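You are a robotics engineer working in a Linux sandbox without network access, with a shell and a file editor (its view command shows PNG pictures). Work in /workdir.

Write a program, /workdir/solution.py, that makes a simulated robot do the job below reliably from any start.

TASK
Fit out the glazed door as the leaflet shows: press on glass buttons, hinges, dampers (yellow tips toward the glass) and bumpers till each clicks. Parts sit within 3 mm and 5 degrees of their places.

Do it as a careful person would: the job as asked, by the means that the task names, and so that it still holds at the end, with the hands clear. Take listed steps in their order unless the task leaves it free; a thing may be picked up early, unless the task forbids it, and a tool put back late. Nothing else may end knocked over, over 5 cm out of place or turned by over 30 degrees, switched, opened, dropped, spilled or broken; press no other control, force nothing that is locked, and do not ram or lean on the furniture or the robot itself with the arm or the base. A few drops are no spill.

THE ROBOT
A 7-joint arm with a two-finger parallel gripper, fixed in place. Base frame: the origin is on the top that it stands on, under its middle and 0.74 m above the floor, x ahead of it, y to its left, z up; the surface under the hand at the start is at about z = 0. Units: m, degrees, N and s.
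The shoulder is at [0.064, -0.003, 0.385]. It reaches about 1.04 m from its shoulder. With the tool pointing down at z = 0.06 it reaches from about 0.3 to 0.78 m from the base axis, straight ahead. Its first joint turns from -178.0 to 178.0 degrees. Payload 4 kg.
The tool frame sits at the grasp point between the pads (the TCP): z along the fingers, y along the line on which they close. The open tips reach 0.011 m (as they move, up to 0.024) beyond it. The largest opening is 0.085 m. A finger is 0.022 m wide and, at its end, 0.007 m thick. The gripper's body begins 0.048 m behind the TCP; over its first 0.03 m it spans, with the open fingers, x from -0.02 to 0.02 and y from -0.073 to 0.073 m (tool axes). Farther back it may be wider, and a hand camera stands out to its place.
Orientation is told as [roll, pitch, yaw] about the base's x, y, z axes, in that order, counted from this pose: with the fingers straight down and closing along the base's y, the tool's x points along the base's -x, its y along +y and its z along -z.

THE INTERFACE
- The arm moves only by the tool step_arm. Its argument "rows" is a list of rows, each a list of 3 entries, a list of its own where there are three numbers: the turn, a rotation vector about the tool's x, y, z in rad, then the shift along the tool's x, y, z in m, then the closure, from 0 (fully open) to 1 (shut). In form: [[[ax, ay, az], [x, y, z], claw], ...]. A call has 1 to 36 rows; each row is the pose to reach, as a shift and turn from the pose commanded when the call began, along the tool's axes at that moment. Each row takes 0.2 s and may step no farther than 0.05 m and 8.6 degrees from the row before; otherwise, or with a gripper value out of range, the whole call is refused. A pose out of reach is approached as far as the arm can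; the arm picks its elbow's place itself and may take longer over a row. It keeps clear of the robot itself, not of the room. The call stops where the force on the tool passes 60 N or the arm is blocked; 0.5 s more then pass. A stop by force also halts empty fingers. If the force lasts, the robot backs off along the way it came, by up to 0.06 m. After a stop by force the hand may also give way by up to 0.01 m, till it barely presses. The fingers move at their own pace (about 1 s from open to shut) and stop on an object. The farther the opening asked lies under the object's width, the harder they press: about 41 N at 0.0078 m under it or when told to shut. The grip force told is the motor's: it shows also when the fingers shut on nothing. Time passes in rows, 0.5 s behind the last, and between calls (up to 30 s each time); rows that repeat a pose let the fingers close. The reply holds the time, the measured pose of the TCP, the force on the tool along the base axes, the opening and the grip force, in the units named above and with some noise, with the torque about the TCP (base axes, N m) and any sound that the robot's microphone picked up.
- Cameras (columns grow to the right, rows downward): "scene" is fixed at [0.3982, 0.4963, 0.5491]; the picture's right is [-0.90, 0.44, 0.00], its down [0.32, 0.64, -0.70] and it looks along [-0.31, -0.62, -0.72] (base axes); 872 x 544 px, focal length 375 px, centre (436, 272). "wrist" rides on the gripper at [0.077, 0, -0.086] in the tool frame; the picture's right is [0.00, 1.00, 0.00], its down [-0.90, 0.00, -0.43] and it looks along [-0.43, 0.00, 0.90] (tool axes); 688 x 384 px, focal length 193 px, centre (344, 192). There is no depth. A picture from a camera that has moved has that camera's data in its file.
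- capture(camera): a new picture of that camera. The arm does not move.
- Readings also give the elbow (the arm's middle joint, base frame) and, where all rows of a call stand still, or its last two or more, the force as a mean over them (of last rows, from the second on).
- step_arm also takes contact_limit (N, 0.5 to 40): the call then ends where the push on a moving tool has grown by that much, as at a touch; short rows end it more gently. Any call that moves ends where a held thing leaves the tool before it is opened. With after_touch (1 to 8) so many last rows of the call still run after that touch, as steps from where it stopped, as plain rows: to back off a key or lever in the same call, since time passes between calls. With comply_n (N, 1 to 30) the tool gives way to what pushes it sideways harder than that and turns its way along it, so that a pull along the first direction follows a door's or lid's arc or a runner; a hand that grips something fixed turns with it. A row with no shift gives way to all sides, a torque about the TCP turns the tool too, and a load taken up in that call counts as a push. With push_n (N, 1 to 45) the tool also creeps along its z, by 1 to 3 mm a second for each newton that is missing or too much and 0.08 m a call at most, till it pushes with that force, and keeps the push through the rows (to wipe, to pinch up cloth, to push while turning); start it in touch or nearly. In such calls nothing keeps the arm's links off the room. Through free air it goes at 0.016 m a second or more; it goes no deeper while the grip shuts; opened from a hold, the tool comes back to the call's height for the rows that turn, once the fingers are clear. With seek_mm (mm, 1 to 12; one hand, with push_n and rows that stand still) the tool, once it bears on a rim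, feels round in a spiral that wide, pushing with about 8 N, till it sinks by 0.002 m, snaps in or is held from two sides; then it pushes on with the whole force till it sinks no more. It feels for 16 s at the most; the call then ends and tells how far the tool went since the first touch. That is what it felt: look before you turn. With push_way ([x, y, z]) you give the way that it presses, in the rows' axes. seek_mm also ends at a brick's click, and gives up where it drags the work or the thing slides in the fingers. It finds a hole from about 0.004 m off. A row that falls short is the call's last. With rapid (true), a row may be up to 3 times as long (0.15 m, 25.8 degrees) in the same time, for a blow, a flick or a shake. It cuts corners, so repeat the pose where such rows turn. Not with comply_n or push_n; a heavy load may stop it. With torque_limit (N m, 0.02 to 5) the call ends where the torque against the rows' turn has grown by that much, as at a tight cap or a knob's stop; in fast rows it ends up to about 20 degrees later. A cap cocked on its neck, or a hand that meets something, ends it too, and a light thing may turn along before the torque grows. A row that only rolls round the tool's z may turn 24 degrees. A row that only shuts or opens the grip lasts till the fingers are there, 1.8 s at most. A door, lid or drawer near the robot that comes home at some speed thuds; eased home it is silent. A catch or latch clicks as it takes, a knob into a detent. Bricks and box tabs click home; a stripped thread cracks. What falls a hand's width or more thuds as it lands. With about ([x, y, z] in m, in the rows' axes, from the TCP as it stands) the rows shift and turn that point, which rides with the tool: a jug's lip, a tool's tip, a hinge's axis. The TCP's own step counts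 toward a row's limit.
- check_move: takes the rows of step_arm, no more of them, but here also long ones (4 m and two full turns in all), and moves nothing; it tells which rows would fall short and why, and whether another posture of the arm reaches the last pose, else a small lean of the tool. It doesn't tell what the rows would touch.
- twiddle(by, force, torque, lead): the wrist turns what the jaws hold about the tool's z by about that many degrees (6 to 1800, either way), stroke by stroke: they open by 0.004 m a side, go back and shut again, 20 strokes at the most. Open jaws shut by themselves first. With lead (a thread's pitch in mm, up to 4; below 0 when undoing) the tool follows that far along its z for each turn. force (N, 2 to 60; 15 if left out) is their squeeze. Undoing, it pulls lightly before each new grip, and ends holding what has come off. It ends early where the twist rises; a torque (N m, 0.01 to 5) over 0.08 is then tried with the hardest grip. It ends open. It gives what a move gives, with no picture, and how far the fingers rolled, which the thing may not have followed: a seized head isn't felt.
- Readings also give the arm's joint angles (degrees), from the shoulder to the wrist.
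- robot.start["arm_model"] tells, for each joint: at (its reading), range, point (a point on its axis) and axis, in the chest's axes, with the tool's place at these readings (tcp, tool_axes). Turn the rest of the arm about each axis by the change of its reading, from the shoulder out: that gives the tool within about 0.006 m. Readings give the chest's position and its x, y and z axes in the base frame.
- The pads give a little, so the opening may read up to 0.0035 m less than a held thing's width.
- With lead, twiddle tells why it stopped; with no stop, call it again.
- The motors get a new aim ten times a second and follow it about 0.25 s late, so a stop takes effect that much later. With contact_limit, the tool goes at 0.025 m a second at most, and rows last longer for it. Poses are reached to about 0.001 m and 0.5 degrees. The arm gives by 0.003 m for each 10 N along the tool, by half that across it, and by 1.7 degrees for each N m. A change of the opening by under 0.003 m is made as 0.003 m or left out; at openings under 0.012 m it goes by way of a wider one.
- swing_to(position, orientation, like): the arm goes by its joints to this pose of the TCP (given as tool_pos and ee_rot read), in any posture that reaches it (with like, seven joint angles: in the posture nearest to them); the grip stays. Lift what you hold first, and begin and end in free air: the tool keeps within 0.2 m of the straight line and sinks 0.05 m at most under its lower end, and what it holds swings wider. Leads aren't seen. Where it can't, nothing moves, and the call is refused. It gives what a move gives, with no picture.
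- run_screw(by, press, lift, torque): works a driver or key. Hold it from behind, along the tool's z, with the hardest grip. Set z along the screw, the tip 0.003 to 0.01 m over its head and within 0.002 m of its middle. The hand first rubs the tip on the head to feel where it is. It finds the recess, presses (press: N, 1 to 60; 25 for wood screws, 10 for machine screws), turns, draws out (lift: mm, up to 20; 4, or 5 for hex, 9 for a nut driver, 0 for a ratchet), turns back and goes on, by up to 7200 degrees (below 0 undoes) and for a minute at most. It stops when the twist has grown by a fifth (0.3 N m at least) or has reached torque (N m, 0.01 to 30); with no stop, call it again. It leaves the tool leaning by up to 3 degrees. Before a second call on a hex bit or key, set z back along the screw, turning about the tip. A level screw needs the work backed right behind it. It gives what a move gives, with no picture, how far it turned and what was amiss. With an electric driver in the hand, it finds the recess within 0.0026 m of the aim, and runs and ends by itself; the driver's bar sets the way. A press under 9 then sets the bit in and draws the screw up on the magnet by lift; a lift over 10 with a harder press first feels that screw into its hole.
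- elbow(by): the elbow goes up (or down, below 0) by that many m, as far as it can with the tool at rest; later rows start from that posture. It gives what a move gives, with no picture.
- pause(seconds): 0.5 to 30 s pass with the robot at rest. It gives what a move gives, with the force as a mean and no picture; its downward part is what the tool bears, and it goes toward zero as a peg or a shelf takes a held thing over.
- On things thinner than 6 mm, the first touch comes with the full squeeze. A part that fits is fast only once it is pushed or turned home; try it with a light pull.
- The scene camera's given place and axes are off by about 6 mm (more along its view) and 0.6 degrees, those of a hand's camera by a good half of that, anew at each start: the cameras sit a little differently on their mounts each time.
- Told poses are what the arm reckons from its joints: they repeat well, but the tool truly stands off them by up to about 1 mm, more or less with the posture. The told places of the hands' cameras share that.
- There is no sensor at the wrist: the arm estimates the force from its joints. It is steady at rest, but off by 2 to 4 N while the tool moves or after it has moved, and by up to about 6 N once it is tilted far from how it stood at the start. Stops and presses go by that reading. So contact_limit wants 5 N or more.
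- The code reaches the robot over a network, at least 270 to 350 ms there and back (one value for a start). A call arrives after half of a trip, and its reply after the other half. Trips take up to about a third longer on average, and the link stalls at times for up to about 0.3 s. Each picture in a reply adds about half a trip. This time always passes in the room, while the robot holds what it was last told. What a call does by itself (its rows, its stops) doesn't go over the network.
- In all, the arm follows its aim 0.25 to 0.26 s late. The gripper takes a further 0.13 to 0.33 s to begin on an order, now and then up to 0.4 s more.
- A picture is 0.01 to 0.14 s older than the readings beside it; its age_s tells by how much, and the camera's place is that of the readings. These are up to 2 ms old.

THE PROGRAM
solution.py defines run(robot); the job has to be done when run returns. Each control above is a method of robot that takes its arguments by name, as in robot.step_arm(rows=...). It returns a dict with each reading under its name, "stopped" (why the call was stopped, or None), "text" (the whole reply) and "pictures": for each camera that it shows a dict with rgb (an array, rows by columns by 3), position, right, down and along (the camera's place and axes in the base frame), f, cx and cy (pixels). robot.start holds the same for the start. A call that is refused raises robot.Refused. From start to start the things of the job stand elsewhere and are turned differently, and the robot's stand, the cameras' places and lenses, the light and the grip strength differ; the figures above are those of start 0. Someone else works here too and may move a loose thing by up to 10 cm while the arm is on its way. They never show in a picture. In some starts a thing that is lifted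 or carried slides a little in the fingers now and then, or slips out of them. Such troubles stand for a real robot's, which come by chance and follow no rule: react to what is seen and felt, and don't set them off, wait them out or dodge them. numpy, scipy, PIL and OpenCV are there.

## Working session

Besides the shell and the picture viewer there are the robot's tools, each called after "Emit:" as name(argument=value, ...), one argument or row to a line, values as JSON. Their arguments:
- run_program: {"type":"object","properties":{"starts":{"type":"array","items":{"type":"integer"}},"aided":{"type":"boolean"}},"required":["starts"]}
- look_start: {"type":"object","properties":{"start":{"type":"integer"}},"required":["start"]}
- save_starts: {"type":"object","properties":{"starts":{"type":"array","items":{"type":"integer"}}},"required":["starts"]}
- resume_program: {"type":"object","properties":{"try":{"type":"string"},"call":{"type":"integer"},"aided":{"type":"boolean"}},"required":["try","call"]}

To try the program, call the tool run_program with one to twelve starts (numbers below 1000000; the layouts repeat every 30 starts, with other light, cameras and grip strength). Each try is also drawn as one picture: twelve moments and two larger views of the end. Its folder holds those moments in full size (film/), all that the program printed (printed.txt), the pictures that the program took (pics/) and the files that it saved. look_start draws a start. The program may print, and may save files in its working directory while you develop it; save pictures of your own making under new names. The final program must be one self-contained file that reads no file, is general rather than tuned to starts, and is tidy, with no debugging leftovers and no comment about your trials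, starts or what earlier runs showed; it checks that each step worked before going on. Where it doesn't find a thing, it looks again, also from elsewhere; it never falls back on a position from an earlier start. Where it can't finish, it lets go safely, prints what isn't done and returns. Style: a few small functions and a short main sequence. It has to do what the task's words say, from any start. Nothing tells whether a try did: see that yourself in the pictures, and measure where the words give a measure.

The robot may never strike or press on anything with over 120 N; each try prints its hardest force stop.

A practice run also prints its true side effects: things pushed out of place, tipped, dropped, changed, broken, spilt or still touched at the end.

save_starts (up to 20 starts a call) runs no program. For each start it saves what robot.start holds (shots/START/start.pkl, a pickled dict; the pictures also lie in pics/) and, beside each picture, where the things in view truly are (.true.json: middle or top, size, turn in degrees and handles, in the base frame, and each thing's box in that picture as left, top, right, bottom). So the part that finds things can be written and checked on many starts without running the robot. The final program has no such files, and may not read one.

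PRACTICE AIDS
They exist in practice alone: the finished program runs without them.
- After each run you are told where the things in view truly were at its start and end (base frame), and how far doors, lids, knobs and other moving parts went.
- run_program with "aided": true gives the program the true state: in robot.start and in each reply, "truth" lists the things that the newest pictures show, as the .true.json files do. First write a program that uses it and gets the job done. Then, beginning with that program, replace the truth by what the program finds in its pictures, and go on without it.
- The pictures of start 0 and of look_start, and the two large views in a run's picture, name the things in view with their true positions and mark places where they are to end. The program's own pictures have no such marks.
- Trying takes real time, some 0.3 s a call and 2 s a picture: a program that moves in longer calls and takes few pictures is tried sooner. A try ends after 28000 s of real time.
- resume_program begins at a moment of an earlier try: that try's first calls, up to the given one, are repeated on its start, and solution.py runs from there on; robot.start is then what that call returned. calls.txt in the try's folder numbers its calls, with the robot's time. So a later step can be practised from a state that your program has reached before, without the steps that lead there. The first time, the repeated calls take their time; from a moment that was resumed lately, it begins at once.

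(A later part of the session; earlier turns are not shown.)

```bash
cd /workdir && ls && wc -l src/*.py && cat build.sh b.sh && cat src/a_geom.py src/b_arm.py
```

```text
__pycache__
alllay.py
b.sh
ba.py
build.sh
cal1.npy
cal17.npy
cand
cands.py
collect.py
collect2.py
crop.py
debug.py
dev.py
e1.py
ed.py
evalfit.py
evalsv.py
evalsv2.py
exp.py
fits.pkl
held.pkl
held.py
lf.py
lib0.py
m.py
m2.py
mont.py
o1.txt
o2.txt
pics
plantest.py
probe.py
prof.pkl
prof.py
resttest.py
rs.py
runs
sc.py
sc2.py
sc3.py
seattest.py
shapeopt.py
shots
show.py
solution.py
src
src_v1
src_v2
src_v3
start0
sumlog.sh
t.py
t2.py
tight.py
v
vis0.py
  111 src/a_geom.py
  230 src/b_arm.py
  175 src/c_view.py
  362 src/d_parts.py
  177 src/e_look.py
  436 src/f_job.py
 1491 total
cd /workdir; cat src/*.py $1 > solution.py; python -m pyflakes solution.py 2>/dev/null | head; python -c "import ast;ast.parse(open('/workdir/solution.py').read())"
# usage: sh b.sh "<skip list>" maxsurveys "<drop dict>"
printf '\n_SKIP=%s\n_MAXSV=%s\n_DROP=%s\n' "${1:-[]}" "${2:-4}" "${3:-dict()}" | cat debug.py - > /tmp/dbg.py; sh build.sh /tmp/dbg.py; python -m py_compile solution.py
"""Fits out a glazed door: glass buttons, cup hinges, dampers and bumpers, in the leaflet's order.

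Lengths are in metres, poses are 4 x 4 matrices, and the hand's pose is that of its fingertips.
"""
from collections import namedtuple
from copy import copy
from functools import partial
from itertools import product

import cv2
import numpy as np
from scipy import ndimage
from scipy.optimize import least_squares
from scipy.spatial import ConvexHull
from scipy.spatial.transform import Rotation

MM = 0.001
UP = np.array([0.0, 0.0, 1.0])


class Trouble(Exception):
    """A step that did not work out."""


class Dropped(Trouble):
    """A part that has left the fingers."""


# ---------------------------------------------------------------- geometry

def shift(*xyz):
    xyz = np.stack(np.broadcast_arrays(*xyz), -1) if len(xyz) == 3 else np.asarray(xyz[0], float)
    pose = np.tile(np.eye(4), xyz.shape[:-1] + (1, 1))
    pose[..., :3, 3] = xyz
    return pose


def spin(vector):
    vector = np.asarray(vector, float)
    pose = shift(np.zeros_like(vector))
    pose[..., :3, :3] = Rotation.from_rotvec(vector.reshape(-1, 3)).as_matrix().reshape(vector.shape + (3,))
    return pose


def turn(axis, degrees):
    return spin(np.radians(degrees)[..., None] * np.eye(3)["xyz".index(axis)])


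def nudge(step):
    """The pose of a shift and a rotation vector, six numbers in all."""
    return shift(step[..., :3]) @ spin(step[..., 3:])


def inverse(pose):
    return np.linalg.inv(pose)


def origin(pose):
    return pose[..., :3, 3]


def rotation(pose):
    return shift(-origin(pose)) @ pose


def carry(pose, points):
    return points @ np.swapaxes(pose[..., :3, :3], -1, -2) + pose[..., None, :3, 3]


def unit(vector):
    return vector / np.maximum(np.linalg.norm(vector, axis=-1, keepdims=True), 1e-12)


def distance(a, b):
    return np.linalg.norm(np.subtract(a, b), axis=-1)


def angle(a, b):
    return np.degrees(np.arccos(np.clip((unit(a) * unit(b)).sum(-1), -1, 1)))


def bearing(points):
    return np.degrees(np.arctan2(points[..., 1], points[..., 0]))


def grid(*axes):
    return [a.ravel() for a in np.meshgrid(*axes, indexing="ij")]


def combine(first, second):
    return (first.reshape(-1, 1, 4, 4) @ second.reshape(1, -1, 4, 4)).reshape(-1, 4, 4)


def box(x, y, z, frame=np.eye(4)):
    """A solid block from its spans in millimetres, as its middle's pose and its half sizes."""
    spans = np.array([x, y, z]) * MM
    return frame @ shift(spans.mean(1)), np.abs(spans[:, 1] - spans[:, 0]) / 2


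def clearance(centres, radii, boxes):
    """The least gap between each set of balls and the boxes; below zero where they overlap."""
    least = np.full(centres.shape[:-2], np.inf)
    for pose, half in boxes:
        out = np.abs((centres - origin(pose)) @ pose[:3, :3]) - half
        gap = np.linalg.norm(np.maximum(out, 0), axis=-1) + np.minimum(out.max(-1), 0) - radii
        least = np.minimum(least, gap.min(-1, initial=np.inf))
    return least


def grown(boxes, margin):
    return [(pose, half + margin) for pose, half in boxes]

# ---------------------------------------------------------------- the arm

TCP_TO_TIP = 0.025
WRIST_TO_TIP = 0.3345
OPEN = 0.085
PLAY = 0.011
NOTHING = np.zeros((0, 3))
DOWN = np.diag([-1.0, 1.0, -1.0, 1.0])
PLATE = box((-102, 120.5), (-131, 217), (69, 103))
FOOT = [box((-85, 85), (-36, 36), (0, 70), shift(0.06, 0, 0) @ turn("z", a)) for a in (0, 45, 90, 135)]
POST = [box((-28, 28), (-12, 12), (100, 880), shift(-0.056, 0.17, 0) @ turn("z", a)) for a in (0, 45, 90, 135)]
COLUMN = box((10, 110), (-50, 50), (100, 430))
HEAD = box((-85, 38), (105, 235), (785, 890))
STAND = [PLATE, HEAD] + FOOT + POST
Way = namedtuple("Way", "cost poses joints")


def hand_balls(opening):
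    """Balls that wrap the fingers, the gripper's body and its fittings, with a margin on all but the pads."""
    half = opening / 2 / MM
    back = max(0.0, opening / MM - 30) ** 2 / 230
    profile = [(10, 1, z) for z in (1, 13, 25, 38)] + [(10, 6.5, z) for z in range(1, 38, 6)] + [(7, 12.5, z) for z in range(7, 38, 6)]
    balls = [(edge * x, side * (half + y), -z - back, 1) for side in (-1, 1) for edge in (-1, 0, 1) for x, y, z in profile]
    balls += [(x, side * y, z, r) for side in (-1, 1) for x in (-8, 8) for y, z, r in
              ((half + 13, -46 - back, 13), (half + 22, -64, 15), (0.25 * half + 48, -86, 15), (22, -92, 16), (45, -108, 15))]
    balls += [(0, 0, z, 44) for z in (-145, -175, -205, -235, -265)] + [(0, 0, -300, 56), (0, 0, -335, 60)]
    balls += [(81, 0, -130, 27), (55, 0, -140, 18)] + [(62, y, -181, 25) for y in (-30, 0, 30)]
    balls += [(-45, y, z, 18) for y in (-12, 12) for z in (-122, -143)]
    balls = np.array(balls) * MM
    return balls[:, :3], balls[:, 3]


class Arm:
    """Kinematics, clearance checks and the robot's moves."""

    def __init__(self, robot):
        self.robot, self.closure, self.load, self.clicks, self.pops = robot, 0.0, NOTHING, 0, 0
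        model, chest = robot.start["arm_model"], np.array(robot.start["chest position"])
        self.axes, self.pivots = unit(np.array(model["axis"])), np.array(model["point"]) + chest
        self.tool = shift(np.array(model["tcp"]) + chest)
        self.tool[:3, :3] = Rotation.from_matrix(np.array(model["tool_axes"]).T).as_matrix()
        links = self.links(-np.array(model["at"]))
        self.tool = links[6] @ self.tool @ shift(0, 0, TCP_TO_TIP)
        self.pivots = carry(links, self.pivots[:, None])[:, 0]
        self.axes = (links[:, :3, :3] @ self.axes[..., None])[..., 0]
        self.wrist, self.limits = origin(self.tool @ shift(0, 0, -WRIST_TO_TIP)), np.array(model["range"])
        self.note(robot.start)

    def note(self, reply):
        self.reply, self.joints = reply, np.array(reply["joint angles"])
        turned = spin(Rotation.from_euler("xyz", reply["ee_rot"], degrees=True).as_rotvec())
        self.pose = shift(reply["tool_pos"]) @ turned @ DOWN @ shift(0, 0, TCP_TO_TIP)
        self.width = reply["grip_width"]
        self.clicks += str(reply.get("heard")).count("snap")
        self.pops += str(reply.get("heard")).count("pop")
        if len(self.load) and self.width < 0.005:
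            self.load = NOTHING
            raise Dropped("the part has left the fingers")

    def links(self, joints):
        pose, poses = np.eye(4), []
        for k in range(joints.shape[-1]):
            step = spin(np.radians(joints[..., k, None]) * self.axes[k])
            step[..., :3, 3] = self.pivots[k] - step[..., :3, :3] @ self.pivots[k]
            pose = pose @ step
            poses.append(pose)
        return np.stack(poses, -3)

    def hands(self, joints):
        return self.links(joints)[..., 6, :, :] @ self.tool

    def reach(self, joints, point, target):
        """Bends the shoulder and the elbow till the point, which rides on the forearm, is at the target."""
        joints, moving = joints.copy(), [0, 1, 3]
        for _ in range(9):
            links = self.links(joints[..., :4])[..., moving, :, :]
            place = carry(links[..., 2, :, :], point[..., None, :])
            axes = (links[..., :3, :3] @ self.axes[moving, :, None])[..., 0]
            rates, miss = np.cross(axes, place - carry(links, self.pivots[moving, None])[..., 0, :]), target - place[..., 0, :]
            step = np.linalg.solve(rates @ np.swapaxes(rates, -1, -2) + 1e-4 * np.eye(3), rates @ miss[..., None])
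            joints[..., moving] += np.clip(np.degrees(step[..., 0]), -25, 25)
        return joints, np.linalg.norm(miss, axis=-1)

    def solve(self, poses, swivel, flipped):
        """Joint angles for each pose with the given elbow swivel and wrist side, and their room to the limits."""
        wrist = origin(poses @ shift(0, 0, -WRIST_TO_TIP))
        joints = np.zeros(wrist.shape[:-1] + (4,)) + (0, 35, 0, 100)
        joints[..., 2] = swivel
        joints[..., 0] = bearing(wrist - self.pivots[1]) + 0.6 * joints[..., 2]
        joints, miss = self.reach(joints, self.wrist, wrist)
        rest = (inverse(self.links(joints)[..., 3, :, :]) @ poses @ inverse(self.tool))[..., :3, :3]
        side = np.where(flipped, -1, 1) * np.ones(rest.shape[:-2])
        sense = np.sign(self.axes[[4, 5, 6], [2, 1, 2]])
        side = side * sense[1]
        hand = np.stack([np.arctan2(side * rest[..., 1, 2], side * rest[..., 0, 2]),
                         side * np.arccos(np.clip(rest[..., 2, 2], -1, 1)),
                         np.arctan2(side * rest[..., 2, 1], -side * rest[..., 2, 0])], -1)
        joints = np.concatenate([joints, np.degrees(hand) * sense], -1)
        room = np.minimum(joints - self.limits[:, 0], self.limits[:, 1] - joints) - (8, 4, 8, 2, 15, 6, 12)
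        return joints, np.where(miss < 2 * MM, room.min(-1), -90)

    def arm_gap(self, joints, boxes):
        points = np.array([self.pivots[1], self.pivots[3], self.wrist])
        points = carry(self.links(joints[..., :4])[..., [0, 2, 3], :, :], points[:, None])[..., 0, :]
        along = np.linspace(0.2, 1, 7)[:, None]
        centres = [points[..., k:k + 1, :] * (1 - along) + points[..., k + 1:k + 2, :] * along for k in (0, 1)]
        return clearance(np.concatenate(centres, -2), 0.065, boxes + STAND)

    def hand_gap(self, poses, opening, boxes):
        centres, radii = hand_balls(opening)
        return clearance(carry(poses, centres), radii, boxes + STAND + [COLUMN])

    def postures(self, paths, boxes):
        """For each path of hand poses: the best joint angles to begin it with, and their cost (inf if none do)."""
        swivel, flipped = grid([-60, -30, 0, 30, 60], [False, True])
        poses = np.repeat(paths[:, None], len(swivel), 1)
        joints, room = self.solve(poses, swivel[:, None], flipped[:, None])
        jumps = np.abs(np.diff(joints, axis=2)).max((2, 3), initial=0)
        first = joints[:, :, 0]
        cost = (np.abs(swivel) / 60 + np.abs(first[..., 4]) / 90 + np.abs(first - self.joints).max(-1) / 200
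                + np.clip(1 - np.abs(joints[..., 5]).min(-1) / 20, 0, 1) + np.clip(1 - room.min(-1) / 8, 0, 1))
        good = (room.min(-1) > 0) & (jumps < 70)
        good[good] = self.arm_gap(joints[good], boxes).min(-1) > 0
        cost[~good] = np.inf
        best = cost.argmin(1)
        return first[np.arange(len(paths)), best], cost.min(1)

    def choose(self, paths, costs, opening, boxes):
        """The cheapest of the paths that the hand and the arm can follow, as a Way."""
        order, best = np.argsort(costs)[:np.isfinite(costs).sum()], Way(np.inf, None, None)
        for chunk in np.array_split(order, max(1, len(order) // 100)):
            if not len(chunk) or costs[chunk[0]] >= best.cost:
                break
            chunk = chunk[self.hand_gap(paths[chunk], opening, boxes).min(-1) > 0]
            if len(chunk):
                joints, effort = self.postures(paths[chunk], boxes)
                k = np.argmin(costs[chunk] + effort)
                best = min(best, Way(costs[chunk[k]] + effort[k], paths[chunk[k]], joints[k]), key=lambda way: way.cost)
        return best

    def detours(self, goal):
        """Rows of joint angles that lead to the goal: straight first, then with the fingertips on arcs ever higher up."""
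        ends = np.array([self.joints, goal])
        tips, span = origin(self.hands(ends)), np.abs(goal - self.joints).max()
        yield np.linspace(*ends, 2 + int(span / 70))
        parts = np.linspace(0.05, 0.95, 2 + int(max(span / 50, distance(*tips) / 0.25)))[:, None]
        joints = ends[0] + parts * (ends[1] - ends[0])
        points = origin(inverse(self.links(joints)[:, 3]) @ self.hands(joints))
        polar = np.c_[bearing(tips), distance(tips[:, :2], 0), tips[:, 2]]
        heading, radius, level = (polar[0] + parts * (polar[1] - polar[0])).T
        for height, pull in product((0.08, 0.11, 0.14, 0.18, 0.24, 0.32, 0.42), (0, 1)):
            out = radius + pull * (0.46 - radius) * np.sin(np.pi * parts[:, 0]) ** 0.5
            targets = origin(turn("z", heading) @ shift(out, 0, np.maximum(level, height)))
            yield np.vstack([ends[0], np.clip(self.reach(joints, points, targets)[0], *(self.limits + (3, -3)).T), goal])

    def route(self, goal, boxes):
        """Joint angles to pass on the way to the goal, keeping clear of the boxes; a load is carried low."""
        margin, found = 0.02 if len(self.load) else 0.04, []
        for corners in self.detours(goal):
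            steps = np.concatenate([np.linspace(a, b, 3 + int(np.abs(b - a).max() / 3)) for a, b in zip(corners, corners[1:])])
            poses = self.hands(steps)
            tips = origin(poses)
            gap = np.min([self.hand_gap(poses, self.width, boxes), 3 * self.arm_gap(steps, boxes),
                          clearance(carry(poses, self.load), 0, boxes + STAND)], 0)
            wanted = np.minimum(gap[0] + 0.3 * distance(tips, tips[0]), gap[-1] + 0.3 * distance(tips, tips[-1]))
            lack = max(0, (np.minimum(margin, wanted - 0.004) - gap).max())
            rise = max(0, tips[:, 2].max() - tips[[0, -1], 2].max() - 0.02) if len(self.load) else 0
            if gap.min() > min(gap[0], 0) - 0.004:
                found.append((10 * lack + rise, corners))
            if found and found[-1][0] == 0:
                break
        if not found:
            raise Trouble("no clear route")
        return min(found, key=lambda entry: entry[0])[1][1:]

    def swing(self, joints, pose=None, splits=3):
        """Swings to these joint angles; a swing that is refused is made in two halves."""
        pose = self.hands(joints) if pose is None else pose
        tcp = pose @ shift(0, 0, -TCP_TO_TIP)
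        angles = Rotation.from_matrix((tcp @ DOWN)[:3, :3]).as_euler("xyz", degrees=True)
        try:
            self.note(self.robot.swing_to(position=origin(tcp).tolist(), orientation=angles.tolist(), like=joints.tolist()))
        except self.robot.Refused as refusal:
            if not splits:
                raise Trouble(f"a swing was refused: {refusal}") from None
            self.swing((self.joints + joints) / 2, None, splits - 1)
            self.swing(joints, pose, splits - 1)
        if splits and "left the tool" in str(self.reply["stopped"]):
            self.swing(joints, pose, splits - 1)
        if distance(origin(self.pose), origin(pose)) > 0.01:
            raise Trouble("a swing fell short")

    def travel(self, way, boxes):
        """Swings to the first pose of the way."""
        if way.poses is None:
            raise Trouble("no clear way for the arm")
        for joints in self.route(way.joints, boxes)[:-1]:
            self.swing(joints)
        self.swing(way.joints, way.poses[0])

    def move(self, pose, pace=0.03, rest=1, **options):
        """Moves the fingertips along a straight line; tells whether they got there."""
        to_tcp = shift(0, 0, -TCP_TO_TIP)
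        step = inverse(self.pose) @ pose
        twist = Rotation.from_matrix(step[:3, :3]).as_rotvec()
        count = int(min(30, 1 + max(np.linalg.norm(origin(step)) / pace, np.degrees(np.linalg.norm(twist)) / 6)))
        rows = []
        for part in [*np.linspace(0, 1, count + 1)[1:], *[1.0] * rest]:
            tcp = inverse(to_tcp) @ nudge(np.r_[origin(step), twist] * part) @ to_tcp
            rows.append([(twist * part).tolist(), origin(tcp).tolist(), self.closure])
        self.note(self.robot.step_arm(rows=rows, **options))
        return not self.reply["stopped"] and distance(origin(self.pose), origin(pose)) < 0.003

    def settle(self, pose):
        for _ in range(3):
            if distance(origin(self.pose), origin(pose)) > 0.3 * MM:
                self.move(pose)

    def stay(self, rows=1, **options):
        self.note(self.robot.step_arm(rows=[[[0, 0, 0], [0, 0, 0], self.closure]] * rows, **options))

    def grip(self, opening, **options):
        self.closure = float(np.clip(1 - opening / OPEN, 0, 1))
        self.stay(**options)

    def downward(self, force):
        """The options for pushing straight down with that force."""
        return {"push_n": force, "push_way": (-self.pose[2, :3]).tolist()}
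```

```bash
cd /workdir && cat src/f_job.py
```

```text
# ---------------------------------------------------------------- planning a move

Target = namedtuple("Target", "goals floor depth slack lead hover")
Plan = namedtuple("Plan", "cost pinch grip pick target")
NO_PLAN = Plan(np.inf, None, None, None, None)


def lean_of(hands):
    return angle(hands[..., :3, 2], -UP)


def lean_costs(hands):
    return np.where(lean_of(hands) < 88, (lean_of(hands) / 45) ** 2, np.inf)


def raised(poses, height):
    return shift(0, 0, height) @ poses


def backed(poses, length=0.045):
    return poses @ shift(0, 0, -length)


def twins(kind, pose):
    """The poses in which the part looks the same as in this one."""
    if not kind.round:
        return pose[None]
    level = np.degrees(np.arctan2(-pose[2, 0], pose[2, 1])) if abs(pose[2, 2]) < 0.999 else 0
    return pose @ turn("z", level + np.arange(0, 360, 15))


def slants(part, pinch):
    """Poses from which closing fingers bring the part into line, and what each costs."""
    if pinch.turns:
        return twins(part.kind, part.pose), 0
    steps = np.array([0, -1, 1, -2, 2])
    return part.pose @ pinch.frame @ turn("y", steps * min(10, 0.2 / pinch.width)) @ inverse(pinch.frame), 0.7 * steps ** 2


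def hand_turns(pinch):
    """The hand's orientations in a part's frame that close across the pinch."""
    lean, flip = grid(np.arange(-180, 180, 5), [90] if pinch.turns else [90, 270])
    return rotation(pinch.frame) @ turn("x", lean) @ turn("z", flip) @ DOWN


def fingertips(pinch):
    """The corners of the fingertips: of their faces when shut on the pinch, and of their backs when open."""
    profile = [(pinch.width / 2, 0), (pinch.opening / 2 + 0.0075, 0), (pinch.opening / 2 + 0.0135, -0.0065)]
    return np.array([(x, side * y, z) for x in (-0.011, 0.011) for side in (-1, 1) for y, z in profile])


def fouls(kind, pinch, grip):
    """Whether the open fingers would run into the part itself on their way to that grip."""
    centres, radii = hand_balls(pinch.opening)
    return not kind.round and clearance(carry(np.array([grip, backed(grip)]), centres), radii, kind.shape.blocks).min() < MM


def lifts(pinch, grips, target):
    """How high above each goal the part is when the fingers of each grip meet the floor."""
    lowest = (carry(grips, fingertips(pinch)) @ target.goals[:, 2, :3].T).min(-2) + target.goals[:, 2, 3]
    return np.maximum(target.floor + MM - lowest, 0)


def place_pads(pinch, turned, starts, target, boxes, firmness):
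    """For a hand so turned in the part's frame: the best grip, its cost, and which of the starts it suits.
    A grip is the firmer, the deeper the pinch lies between the pads."""
    across, deep = grid(np.arange(-10.5, 11, 0.75) * MM, np.arange(-1, 13, 0.5) * MM)
    grips = shift(origin(pinch.frame)) @ turned @ shift(across, 0, deep)
    x, _, z = np.moveaxis(carry(inverse(grips), pinch.patch), -1, 0) / MM
    firm, lift = (ramp(np.abs(x), 11.5, 9) * ramp(z, 0.5, -7.5)).mean(1), lifts(pinch, grips, target).min(1)
    free = clearance(carry(starts, carry(grips, fingertips(pinch))[:, None]), 0.0011, boxes) > 0
    costs = 5 * (1 - firm) ** 2 + 20 * np.abs(across) + 25 * np.abs(deep - 0.006) + 1e4 * lift ** 2
    costs[(firm < firmness) | (lift > target.slack) | ~free.any(1)] = np.inf
    if target.lead.any():
        centres, radii = hand_balls(pinch.opening)
        costs[clearance(carry(raised(target.goals[0], target.hover) @ grips, centres), radii, [PLATE]) < 0] = np.inf
    k = np.argmin(costs - 0.3 * free.mean(1))
    return grips[k], costs[k], free[k]


def way_down(bench, pinch, grip, target):
    """The best way to lower a part so gripped to one of the goals: from afar to above the lead, down to the hover,
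    level to above the goal, down, and away again. Where the fingers would meet the floor first, the part may be
    let go higher by up to the slack."""
    hands, lift, lead = target.goals @ grip, lifts(pinch, grip, target), shift(target.lead)
    low, near = raised(hands, lift), raised(hands, np.maximum(target.hover, lift))
    high = lead @ raised(hands, np.maximum(target.depth, lift) + 0.005)
    return bench.arm.choose(np.stack([backed(high), high, lead @ near, near, low, backed(low)], 1),
                            np.where(lift <= target.slack, lean_costs(hands), np.inf), pinch.opening, bench.boxes())


def way_up(arm, pinch, grasps, costs, boxes):
    """The best way to one of the grasps: from afar, down, lifted, and away again."""
    lifted = raised(grasps, 0.014)
    return arm.choose(np.stack([backed(grasps), grasps, lifted, backed(lifted)], 1), costs, pinch.opening, boxes)


def plan_move(bench, part, pinch, target, room, firmness):
    """The best grip for taking the part to the target, with the way to pick it."""
    turned, (starts, extra) = hand_turns(pinch), slants(part, pinch)
    pick_costs, place_costs = lean_costs(starts @ turned[:, None]) + extra, lean_costs(target.goals @ turned[:, None])
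    for bad in bench.bad_grasps:
        likeness = np.abs((starts @ turned[:, None] * bad)[..., :3, :3].sum(-2)).min(-1)
        pick_costs[likeness > np.cos(np.radians(12))] = np.inf
    bounds, best = pick_costs.min(1) + place_costs.min(1), NO_PLAN
    near = [each for each in bench.boxes(room) if clearance(middle(part)[None], 0.06, [each]) < 0]
    for k in np.argsort(bounds):
        if bounds[k] + 1 >= best.cost:
            break
        upright = np.isfinite(pick_costs[k])
        grip, cost, free = place_pads(pinch, turned[k], starts[upright], target, near, firmness)
        if cost + bounds[k] + 0.5 < best.cost and not fouls(part.kind, pinch, grip):
            cost += way_down(bench, pinch, grip, target).cost
            if cost + pick_costs[k].min() < best.cost:
                way = way_up(bench.arm, pinch, starts[upright][free] @ grip, pick_costs[k][upright][free], bench.boxes(room))
                best = min(best, Plan(cost + way.cost, pinch, grip, way, target), key=lambda plan: plan.cost)
    return best


def openness(spots, walls):
    """How well each spot suits a part: clear of the walls, and where the arm reaches with ease."""
    return np.minimum(clearance(spots[:, None], 0, walls + STAND), 0.11) - 0.3 * np.abs(distance(spots, 0) - 0.53)


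def table_target(bench, part, turned):
    """A target on open spots of the table, for the part so turned."""
    shape, spots = part.kind.shape, origin(bench.on_table(*grid(np.arange(-0.56, 0.57, 0.04), np.arange(-0.3, 0.1, 0.04))))
    merit = openness(spots + 0.01 * UP, bench.boxes()[1:]) - 0.05 * distance(spots, middle(part))
    spots = spots[np.argsort(-merit)[[0, 3, 8]]]
    places = (shift(spots)[:, None] @ turn("z", bearing(spots)[:, None] + np.arange(0, 360, 30))).reshape(-1, 4, 4)
    goals = places @ turned @ shift(-shape.middle)
    goals[:, 2, 3] += spots[0, 2] - carry(goals, shape.corners)[..., 2].min(1)
    return Target(goals, spots[0, 2], 0.012, 0.007, np.zeros(3), 0.017)


def seat_target(bench, kind, seat):
    """A target at the seat. Where the robot's base plate overhangs it, the part comes down ahead of the plate
    and hovers low enough to pass under it."""
    corners, leads = carry(seat, kind.shape.corners), np.arange(0, 0.05, 0.005)[:, None] * seat[:3, 1]
    place, half = PLATE
    lead = leads[np.argmax(clearance((corners + leads[:, None]) * (1, 1, 0) + place[2, 3] * UP, 0.003, [PLATE]) > 0)]
    hover = place[2, 3] - half[2] - corners[:, 2].max() - 0.003 if lead.any() else kind.depth + 0.005
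    return Target(twins(kind, seat), bench.door[2, 3], kind.depth, kind.slack, lead, hover)


def level_axis(part):
    """The level direction about which the part has tipped over."""
    pose = twins(part.kind, part.pose)[0]
    return unit(pose[:3, np.argmin(np.abs(pose[2, :2]))] * (1, 1, 0))


def rough_pinches(part):
    """Level pinches across the part as it lies, from all sides, the narrowest first."""
    centre, pinches = origin(part.pose @ part.kind.pinches[0].frame), []
    headings = bearing(level_axis(part)) + np.arange(0, 180, 30 if part.kind.round else 90)
    for frame in inverse(part.pose) @ shift(centre) @ turn("z", headings):
        x, y, _ = carry(inverse(frame), part.kind.shape.points).T
        low, high = np.percentile(x[np.abs(y) < 0.015], (0, 100))
        width, frame = high - low, frame @ shift((low + high) / 2, 0, 0)
        pinches.append(pinch_across(frame, width, 0.006, 0.006, play=0.007, give=width - 0.007))
    return sorted((pinch for pinch in pinches if pinch.width < 0.055), key=lambda pinch: pinch.width)


def seat_plans(bench, part, seat, firmness):
    return (plan_move(bench, part, pinch, seat, room, firmness) for pinch in part.kind.pinches for room in (0.004, 0.0015))


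def handy_target(bench, part, seat):
    """A target on the table, with the part so turned that it is easily taken from there to the seat."""
    table = table_target(bench, part, part.kind.rests[0])
    costs = [min(plan_move(bench, part._replace(pose=goal), pinch, seat, 0.004, 0.25).cost for pinch in part.kind.pinches)
             for goal in table.goals[:12]]
    return table._replace(goals=table.goals[np.argsort(costs)[:3]])


def plans(bench, part, seat):
    """Plans for the part, the safest first: straight to the seat; to the open table, so near to upright that it can
    be taken anew there; or by any pinch at all to the open table, turned toward upright if that can be done."""
    pinch = part.kind.pinches[0]
    for firmness in (0.45, 0.25):
        yield from seat_plans(bench, part, seat, 0.25 if seat.lead.any() else firmness)
        if not part.kind.round and part.pose[2, 2] > 0.9:
            yield plan_move(bench, part, pinch, handy_target(bench, part, seat), 0.0015, firmness)
        for tilt in (0, 20, -20, 40, -40, -60, 60):
            yield plan_move(bench, part, pinch, table_target(bench, part, turn("x", tilt)), 0.0015, firmness)
    for degrees in np.unique(np.minimum((0, 35, 60, 90, 110), angle(part.pose[:3, 2], UP)))[::-1]:
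        both = spin(np.radians([[degrees], [-degrees]]) * level_axis(part)) @ rotation(part.pose)
        target = table_target(bench, part, both[np.argmax(both[:, 2, 2])])
        yield from (plan_move(bench, part, pinch, target, 0.001, 0.4) for pinch in rough_pinches(part))


def slides(bench, part):
    """Shifts that take the part toward open space without running into anything, the best first."""
    heading, length = grid(np.arange(0, 360, 7.5), (0.015, 0.03, 0.06, 0.12, 0.2, 0.3))
    steps, walls = origin(rotation(bench.door) @ turn("z", heading) @ shift(length, 0, 0)), []
    points, free = carry(part.pose, part.kind.shape.points[::4]), length > 0
    for pose, half in bench.boxes() + STAND:
        low = points[points[:, 2] < pose[2, 3] + half[2] - 0.004]
        if len(low):
            walls.append((pose, half + 0.02 * UP))
            gaps = clearance(low + np.linspace(0, steps, 13)[..., None, :], 0, walls[-1:])
            free &= gaps.min(0) > np.minimum(gaps[0], 0.002) - 0.0015
    order = np.argsort(5 * length - 100 * openness(middle(part) + steps, walls))
    return (unit(steps) * np.minimum(length, 0.08)[:, None])[order[free[order]]]


def plan_drag(bench, part):
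    """A way for the shut fingers to draw the part along: from afar, above it, on its top, and to the end."""
    line = origin(part.pose @ part.kind.pinches[0].frame) + np.arange(0.02, 0, -MM)[:, None] * UP
    top = line[np.argmax(clearance(line[:, None], 0, part.kind.shape.boxes(part.pose)) < 0)]
    turned, lean = attitudes((0, 15, 30), 15)
    ends = np.stack(grid((-0.008, 0, 0.008), (-0.005, 0, 0.005), 0), -1)
    hands = combine(shift(top) @ turned, shift(-ends))
    rise = hands[:, 2, 3] - top[2] - np.abs(hands[:, 2, :2]) @ (0.008, 0.005)
    effort = lean.repeat(len(ends)) / 15 + np.tile(100 * distance(ends, 0), len(turned))
    hands, effort = hands[rise > -1e-5], effort[rise > -1e-5]
    above, on = raised(hands, 0.008), raised(hands, -0.003)
    for step in slides(bench, part)[:25]:
        paths = np.stack([backed(above), above, on, shift(step / 2) @ on, shift(step) @ on], 1)
        way = bench.arm.choose(paths, effort, 0, bench.boxes(MM))
        if way.poses is not None:
            return way
    raise Trouble(f"the {part.kind.name} cannot be gripped where it lies")


# ---------------------------------------------------------------- handling

def still_there(view, part):
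    offsets = np.stack(grid(*[np.arange(-2, 3) * MM] * 2, [0]), -1)
    return evidence([view], part.kind.shape, part.pose, offsets, 1.2).max() > 0.55 * part.score


def pick(bench, part, plan):
    """Takes the part, if it is still there, and lifts it."""
    arm, kind, pinch, (near, grasp, lifted, away) = bench.arm, part.kind, plan.pinch, plan.pick.poses
    arm.grip(pinch.opening)
    arm.travel(plan.pick, bench.boxes() + kind.shape.boxes(part.pose))
    arm.move(near, rest=2)
    if not still_there(bench.picture(), part):
        raise Trouble(f"the {kind.name} is no longer where it was")
    if arm.move(grasp, contact_limit=9):
        arm.settle(grasp)
        arm.grip(0)
    if arm.closure < 1 or not pinch.least < arm.width < pinch.width + 0.0045:
        let_go(arm, pinch.opening)
        bench.bad_grasps.append(grasp)
        raise Trouble(f"the fingers did not get hold of the {kind.name}")
    arm.load = carry(inverse(plan.grip), kind.shape.corners[::3])
    arm.move(lifted, pace=0.007)
    arm.move(away, pace=0.015)


def let_go(arm, opening=None, **options):
    """Opens the fingers a little, or to that opening, and draws the hand back."""
    arm.load = NOTHING
    arm.grip(opening or arm.width + PLAY, **options)
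    arm.move(raised(backed(arm.pose), 0.003), pace=0.015)


def lower(arm, high, low):
    """Goes to the high pose, then gently to the low one or till something is touched; tells whether it got there."""
    arm.move(high)
    arm.settle(high)
    return arm.move(low, pace=0.002, contact_limit=6)


def push_home(arm, forces):
    """Pushes down ever harder; tells whether it clicked."""
    clicks = arm.clicks
    for force in forces:
        if arm.clicks == clicks:
            arm.stay(5, **arm.downward(force))
    return arm.clicks > clicks


def insert(arm, kind, seat, way, plan):
    """Lowers the held part into its seat, feeling for it where it bears on the rim, and pushes it.
    The fingers open while they still push, lest they draw the part out again."""
    def on_rim():
        return (arm.pose @ inverse(plan.grip))[2, 3] - seat[2, 3] > kind.depth - 0.0025 and arm.clicks == clicks

    clicks, (far, high, entry, near, low, _) = arm.clicks, way.poses
    if plan.target.lead.any():
        if not lower(arm, high, entry):
            arm.stay(5, **arm.downward(14))
        lower(arm, entry, near)
    for count, glide in enumerate(kind.glides):
        above, below = shift(seat[:3, 1] * glide) @ np.array([near, low])
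        lower(arm, above, below)
        for options in ({}, {"seek_mm": 5 if count else 2.5}):
            if on_rim():
                arm.stay(5, **arm.downward(14), **options)
        if arm.clicks > clicks or not on_rim() and (push_home(arm, (22,) if kind.round else (22, 32)) or kind is not DAMPER):
            return let_go(arm, plan.pinch.opening, **arm.downward(8))
        arm.move(raised(arm.pose, max(above[2, 3] - arm.pose[2, 3], 0.002)))
    for pose in (entry, high, far):
        arm.move(pose, pace=0.01)
    raise Trouble(f"the {kind.name} did not go in")


def inspect(bench, kind, seat):
    """The part that is at or near the seat."""
    views, shape = bench.look(origin(seat @ shift(kind.shape.middle)), CLOSE_SPOTS), kind.shape.seated()
    offsets = np.stack(grid(*[np.arange(-4, 5) * 2 * MM] * 2, np.arange(0, 5) * 2 * MM), -1)
    pose = refine(views, shape, starting_poses(views, shape, [seat], offsets, 2, 1)[0], (0.01, 0.01, 0.01, 0.1, 0.1, 0.1))
    return Part(kind, pose, match(views, shape, pose))


def press(bench, kind, seat):
    """Presses the part in that seat with the fingertips till it clicks; tells whether the part was there."""
    arm, part, (opening, points) = bench.arm, inspect(bench, kind, seat), kind.press
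    if part.score < 0.6 * kind.trust or distance(origin(part.pose)[:2], origin(seat)[:2]) > 0.0035:
        return False
    spots = shift(np.array(points) * MM)
    hands = combine(combine(twins(kind, part.pose), spots), hand_turns(kind.pinches[0]))
    hands = hands[lean_of(hands) < 65]
    above = raised(hands @ shift(0.011 * np.clip(hands[:, 2, 0] / 0.15, -1, 1), 0, 0), 0.005)
    costs = 2 * lean_costs(hands) + 200 * distance(origin(hands), origin(part.pose @ spots[0]))
    way = arm.choose(np.stack([backed(above), above], 1), costs, opening, bench.boxes())
    arm.travel(way, bench.boxes() + kind.shape.boxes(part.pose))
    arm.grip(opening)
    clicks = arm.clicks
    lower(arm, way.poses[1], raised(way.poses[1], -0.005))
    if arm.clicks == clicks:
        push_home(arm, (22, 32, 42))
    arm.move(way.poses[1])
    arm.move(way.poses[0])
    return True


def secure(bench):
    """Presses the fitted parts again, the latest first, till any that was heard to pop out has clicked anew."""
    arm = bench.arm
    for kind, seat in bench.done[::-1]:
        if arm.clicks - arm.pops < len(bench.done):
            press(bench, kind, bench.door @ seat)
    arm.pops = arm.clicks - len(bench.done)


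def drag(bench, part):
    """Draws a part that cannot be gripped toward open space; returns where it should then be."""
    arm, way = bench.arm, plan_drag(bench, part)
    _, above, on, _, end = way.poses
    arm.grip(0)
    arm.travel(way, bench.boxes() + part.kind.shape.boxes(part.pose))
    lower(arm, above, raised(on, -0.002))
    arm.move(end @ inverse(on) @ arm.pose, pace=0.004, contact_limit=12)
    arm.move(backed(raised(arm.pose, 0.01)), pace=0.015)
    return end @ inverse(on) @ part.pose


def put_back(bench, plan):
    """Lays the held part down where it was taken from or, failing that, right below."""
    arm = bench.arm
    try:
        arm.travel(plan.pick._replace(poses=plan.pick.poses[::-1]), bench.boxes())
        lower(arm, plan.pick.poses[2], plan.pick.poses[1])
    except Dropped:
        raise
    except Trouble:
        arm.move(raised(arm.pose, -arm.pose[2, 3]), pace=0.005, contact_limit=6)
    let_go(arm)


# ---------------------------------------------------------------- the job

def deliver(bench, kind, plan, seat):
    """Carries the held part to the plan's target. Returns None when it has clicked at the seat, else its new pose."""
    arm, way = bench.arm, way_down(bench, plan.pinch, plan.grip, plan.target)
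    arm.travel(way, bench.boxes())
    if plan.target.floor < bench.door[2, 3]:
        high, low = way.poses[[1, 4]]
        lower(arm, high, low)
        let_go(arm)
        return low @ inverse(plan.grip)
    clicks, pops = arm.clicks, arm.pops
    insert(arm, kind, bench.door @ seat, way, plan)
    if arm.clicks > clicks and arm.pops == pops:
        return None
    bench.follow_door()
    return None if press(bench, kind, bench.door @ seat) and arm.clicks > clicks else bench.door @ seat


def attempt(bench, part, seat):
    """Takes the part to its seat, or to a better place for that; tells whether it has clicked at the seat."""
    arm, kind, pose = bench.arm, part.kind, part.pose
    target = seat_target(bench, kind, bench.door @ seat)
    plan = next((plan for plan in plans(bench, part, target) if plan is not NO_PLAN), None)
    try:
        try:
            if plan is None:
                bench.bad_grasps.clear()
                pose = drag(bench, part)
                return False
            pick(bench, part, plan)
            bench.bad_grasps.clear()
            pose = deliver(bench, kind, plan, seat)
        finally:
            if len(arm.load):
                put_back(bench, plan)
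    except Dropped:
        arm.grip(0.02)
        pose = shift(*arm.pose[:2, 3], floor_height(origin(arm.pose), bench.floors()) + 0.01) @ shift(-kind.shape.middle)
        raise
    finally:
        if pose is not None:
            bench.loose.insert(0, Part(kind, pose, 1))
    return pose is None


def install(bench, kind, seat):
    """Fits one part of that kind at the seat, starting over after each mishap."""
    count = len(bench.done)
    for _ in range(20):
        try:
            if len(bench.done) == count and attempt(bench, bench.locate(kind), seat):
                bench.done.append((kind, seat))
            if len(bench.done) > count:
                secure(bench)
                return bench.follow_door()
        except Trouble as trouble:
            print(f"Trying again with a {kind.name}: {trouble}.")
    raise Trouble(f"a {kind.name} could not be fitted")


def run(robot):
    bench = Bench(Arm(robot))
    try:
        bench.find_door()
        bench.survey(False)
        for kind, seat in SEATS:
            install(bench, kind, seat)
    except Trouble as trouble:
        print(f"Stopped: {trouble}. Not fitted: {', '.join(kind.name for kind, _ in SEATS[len(bench.done):])}.")
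```

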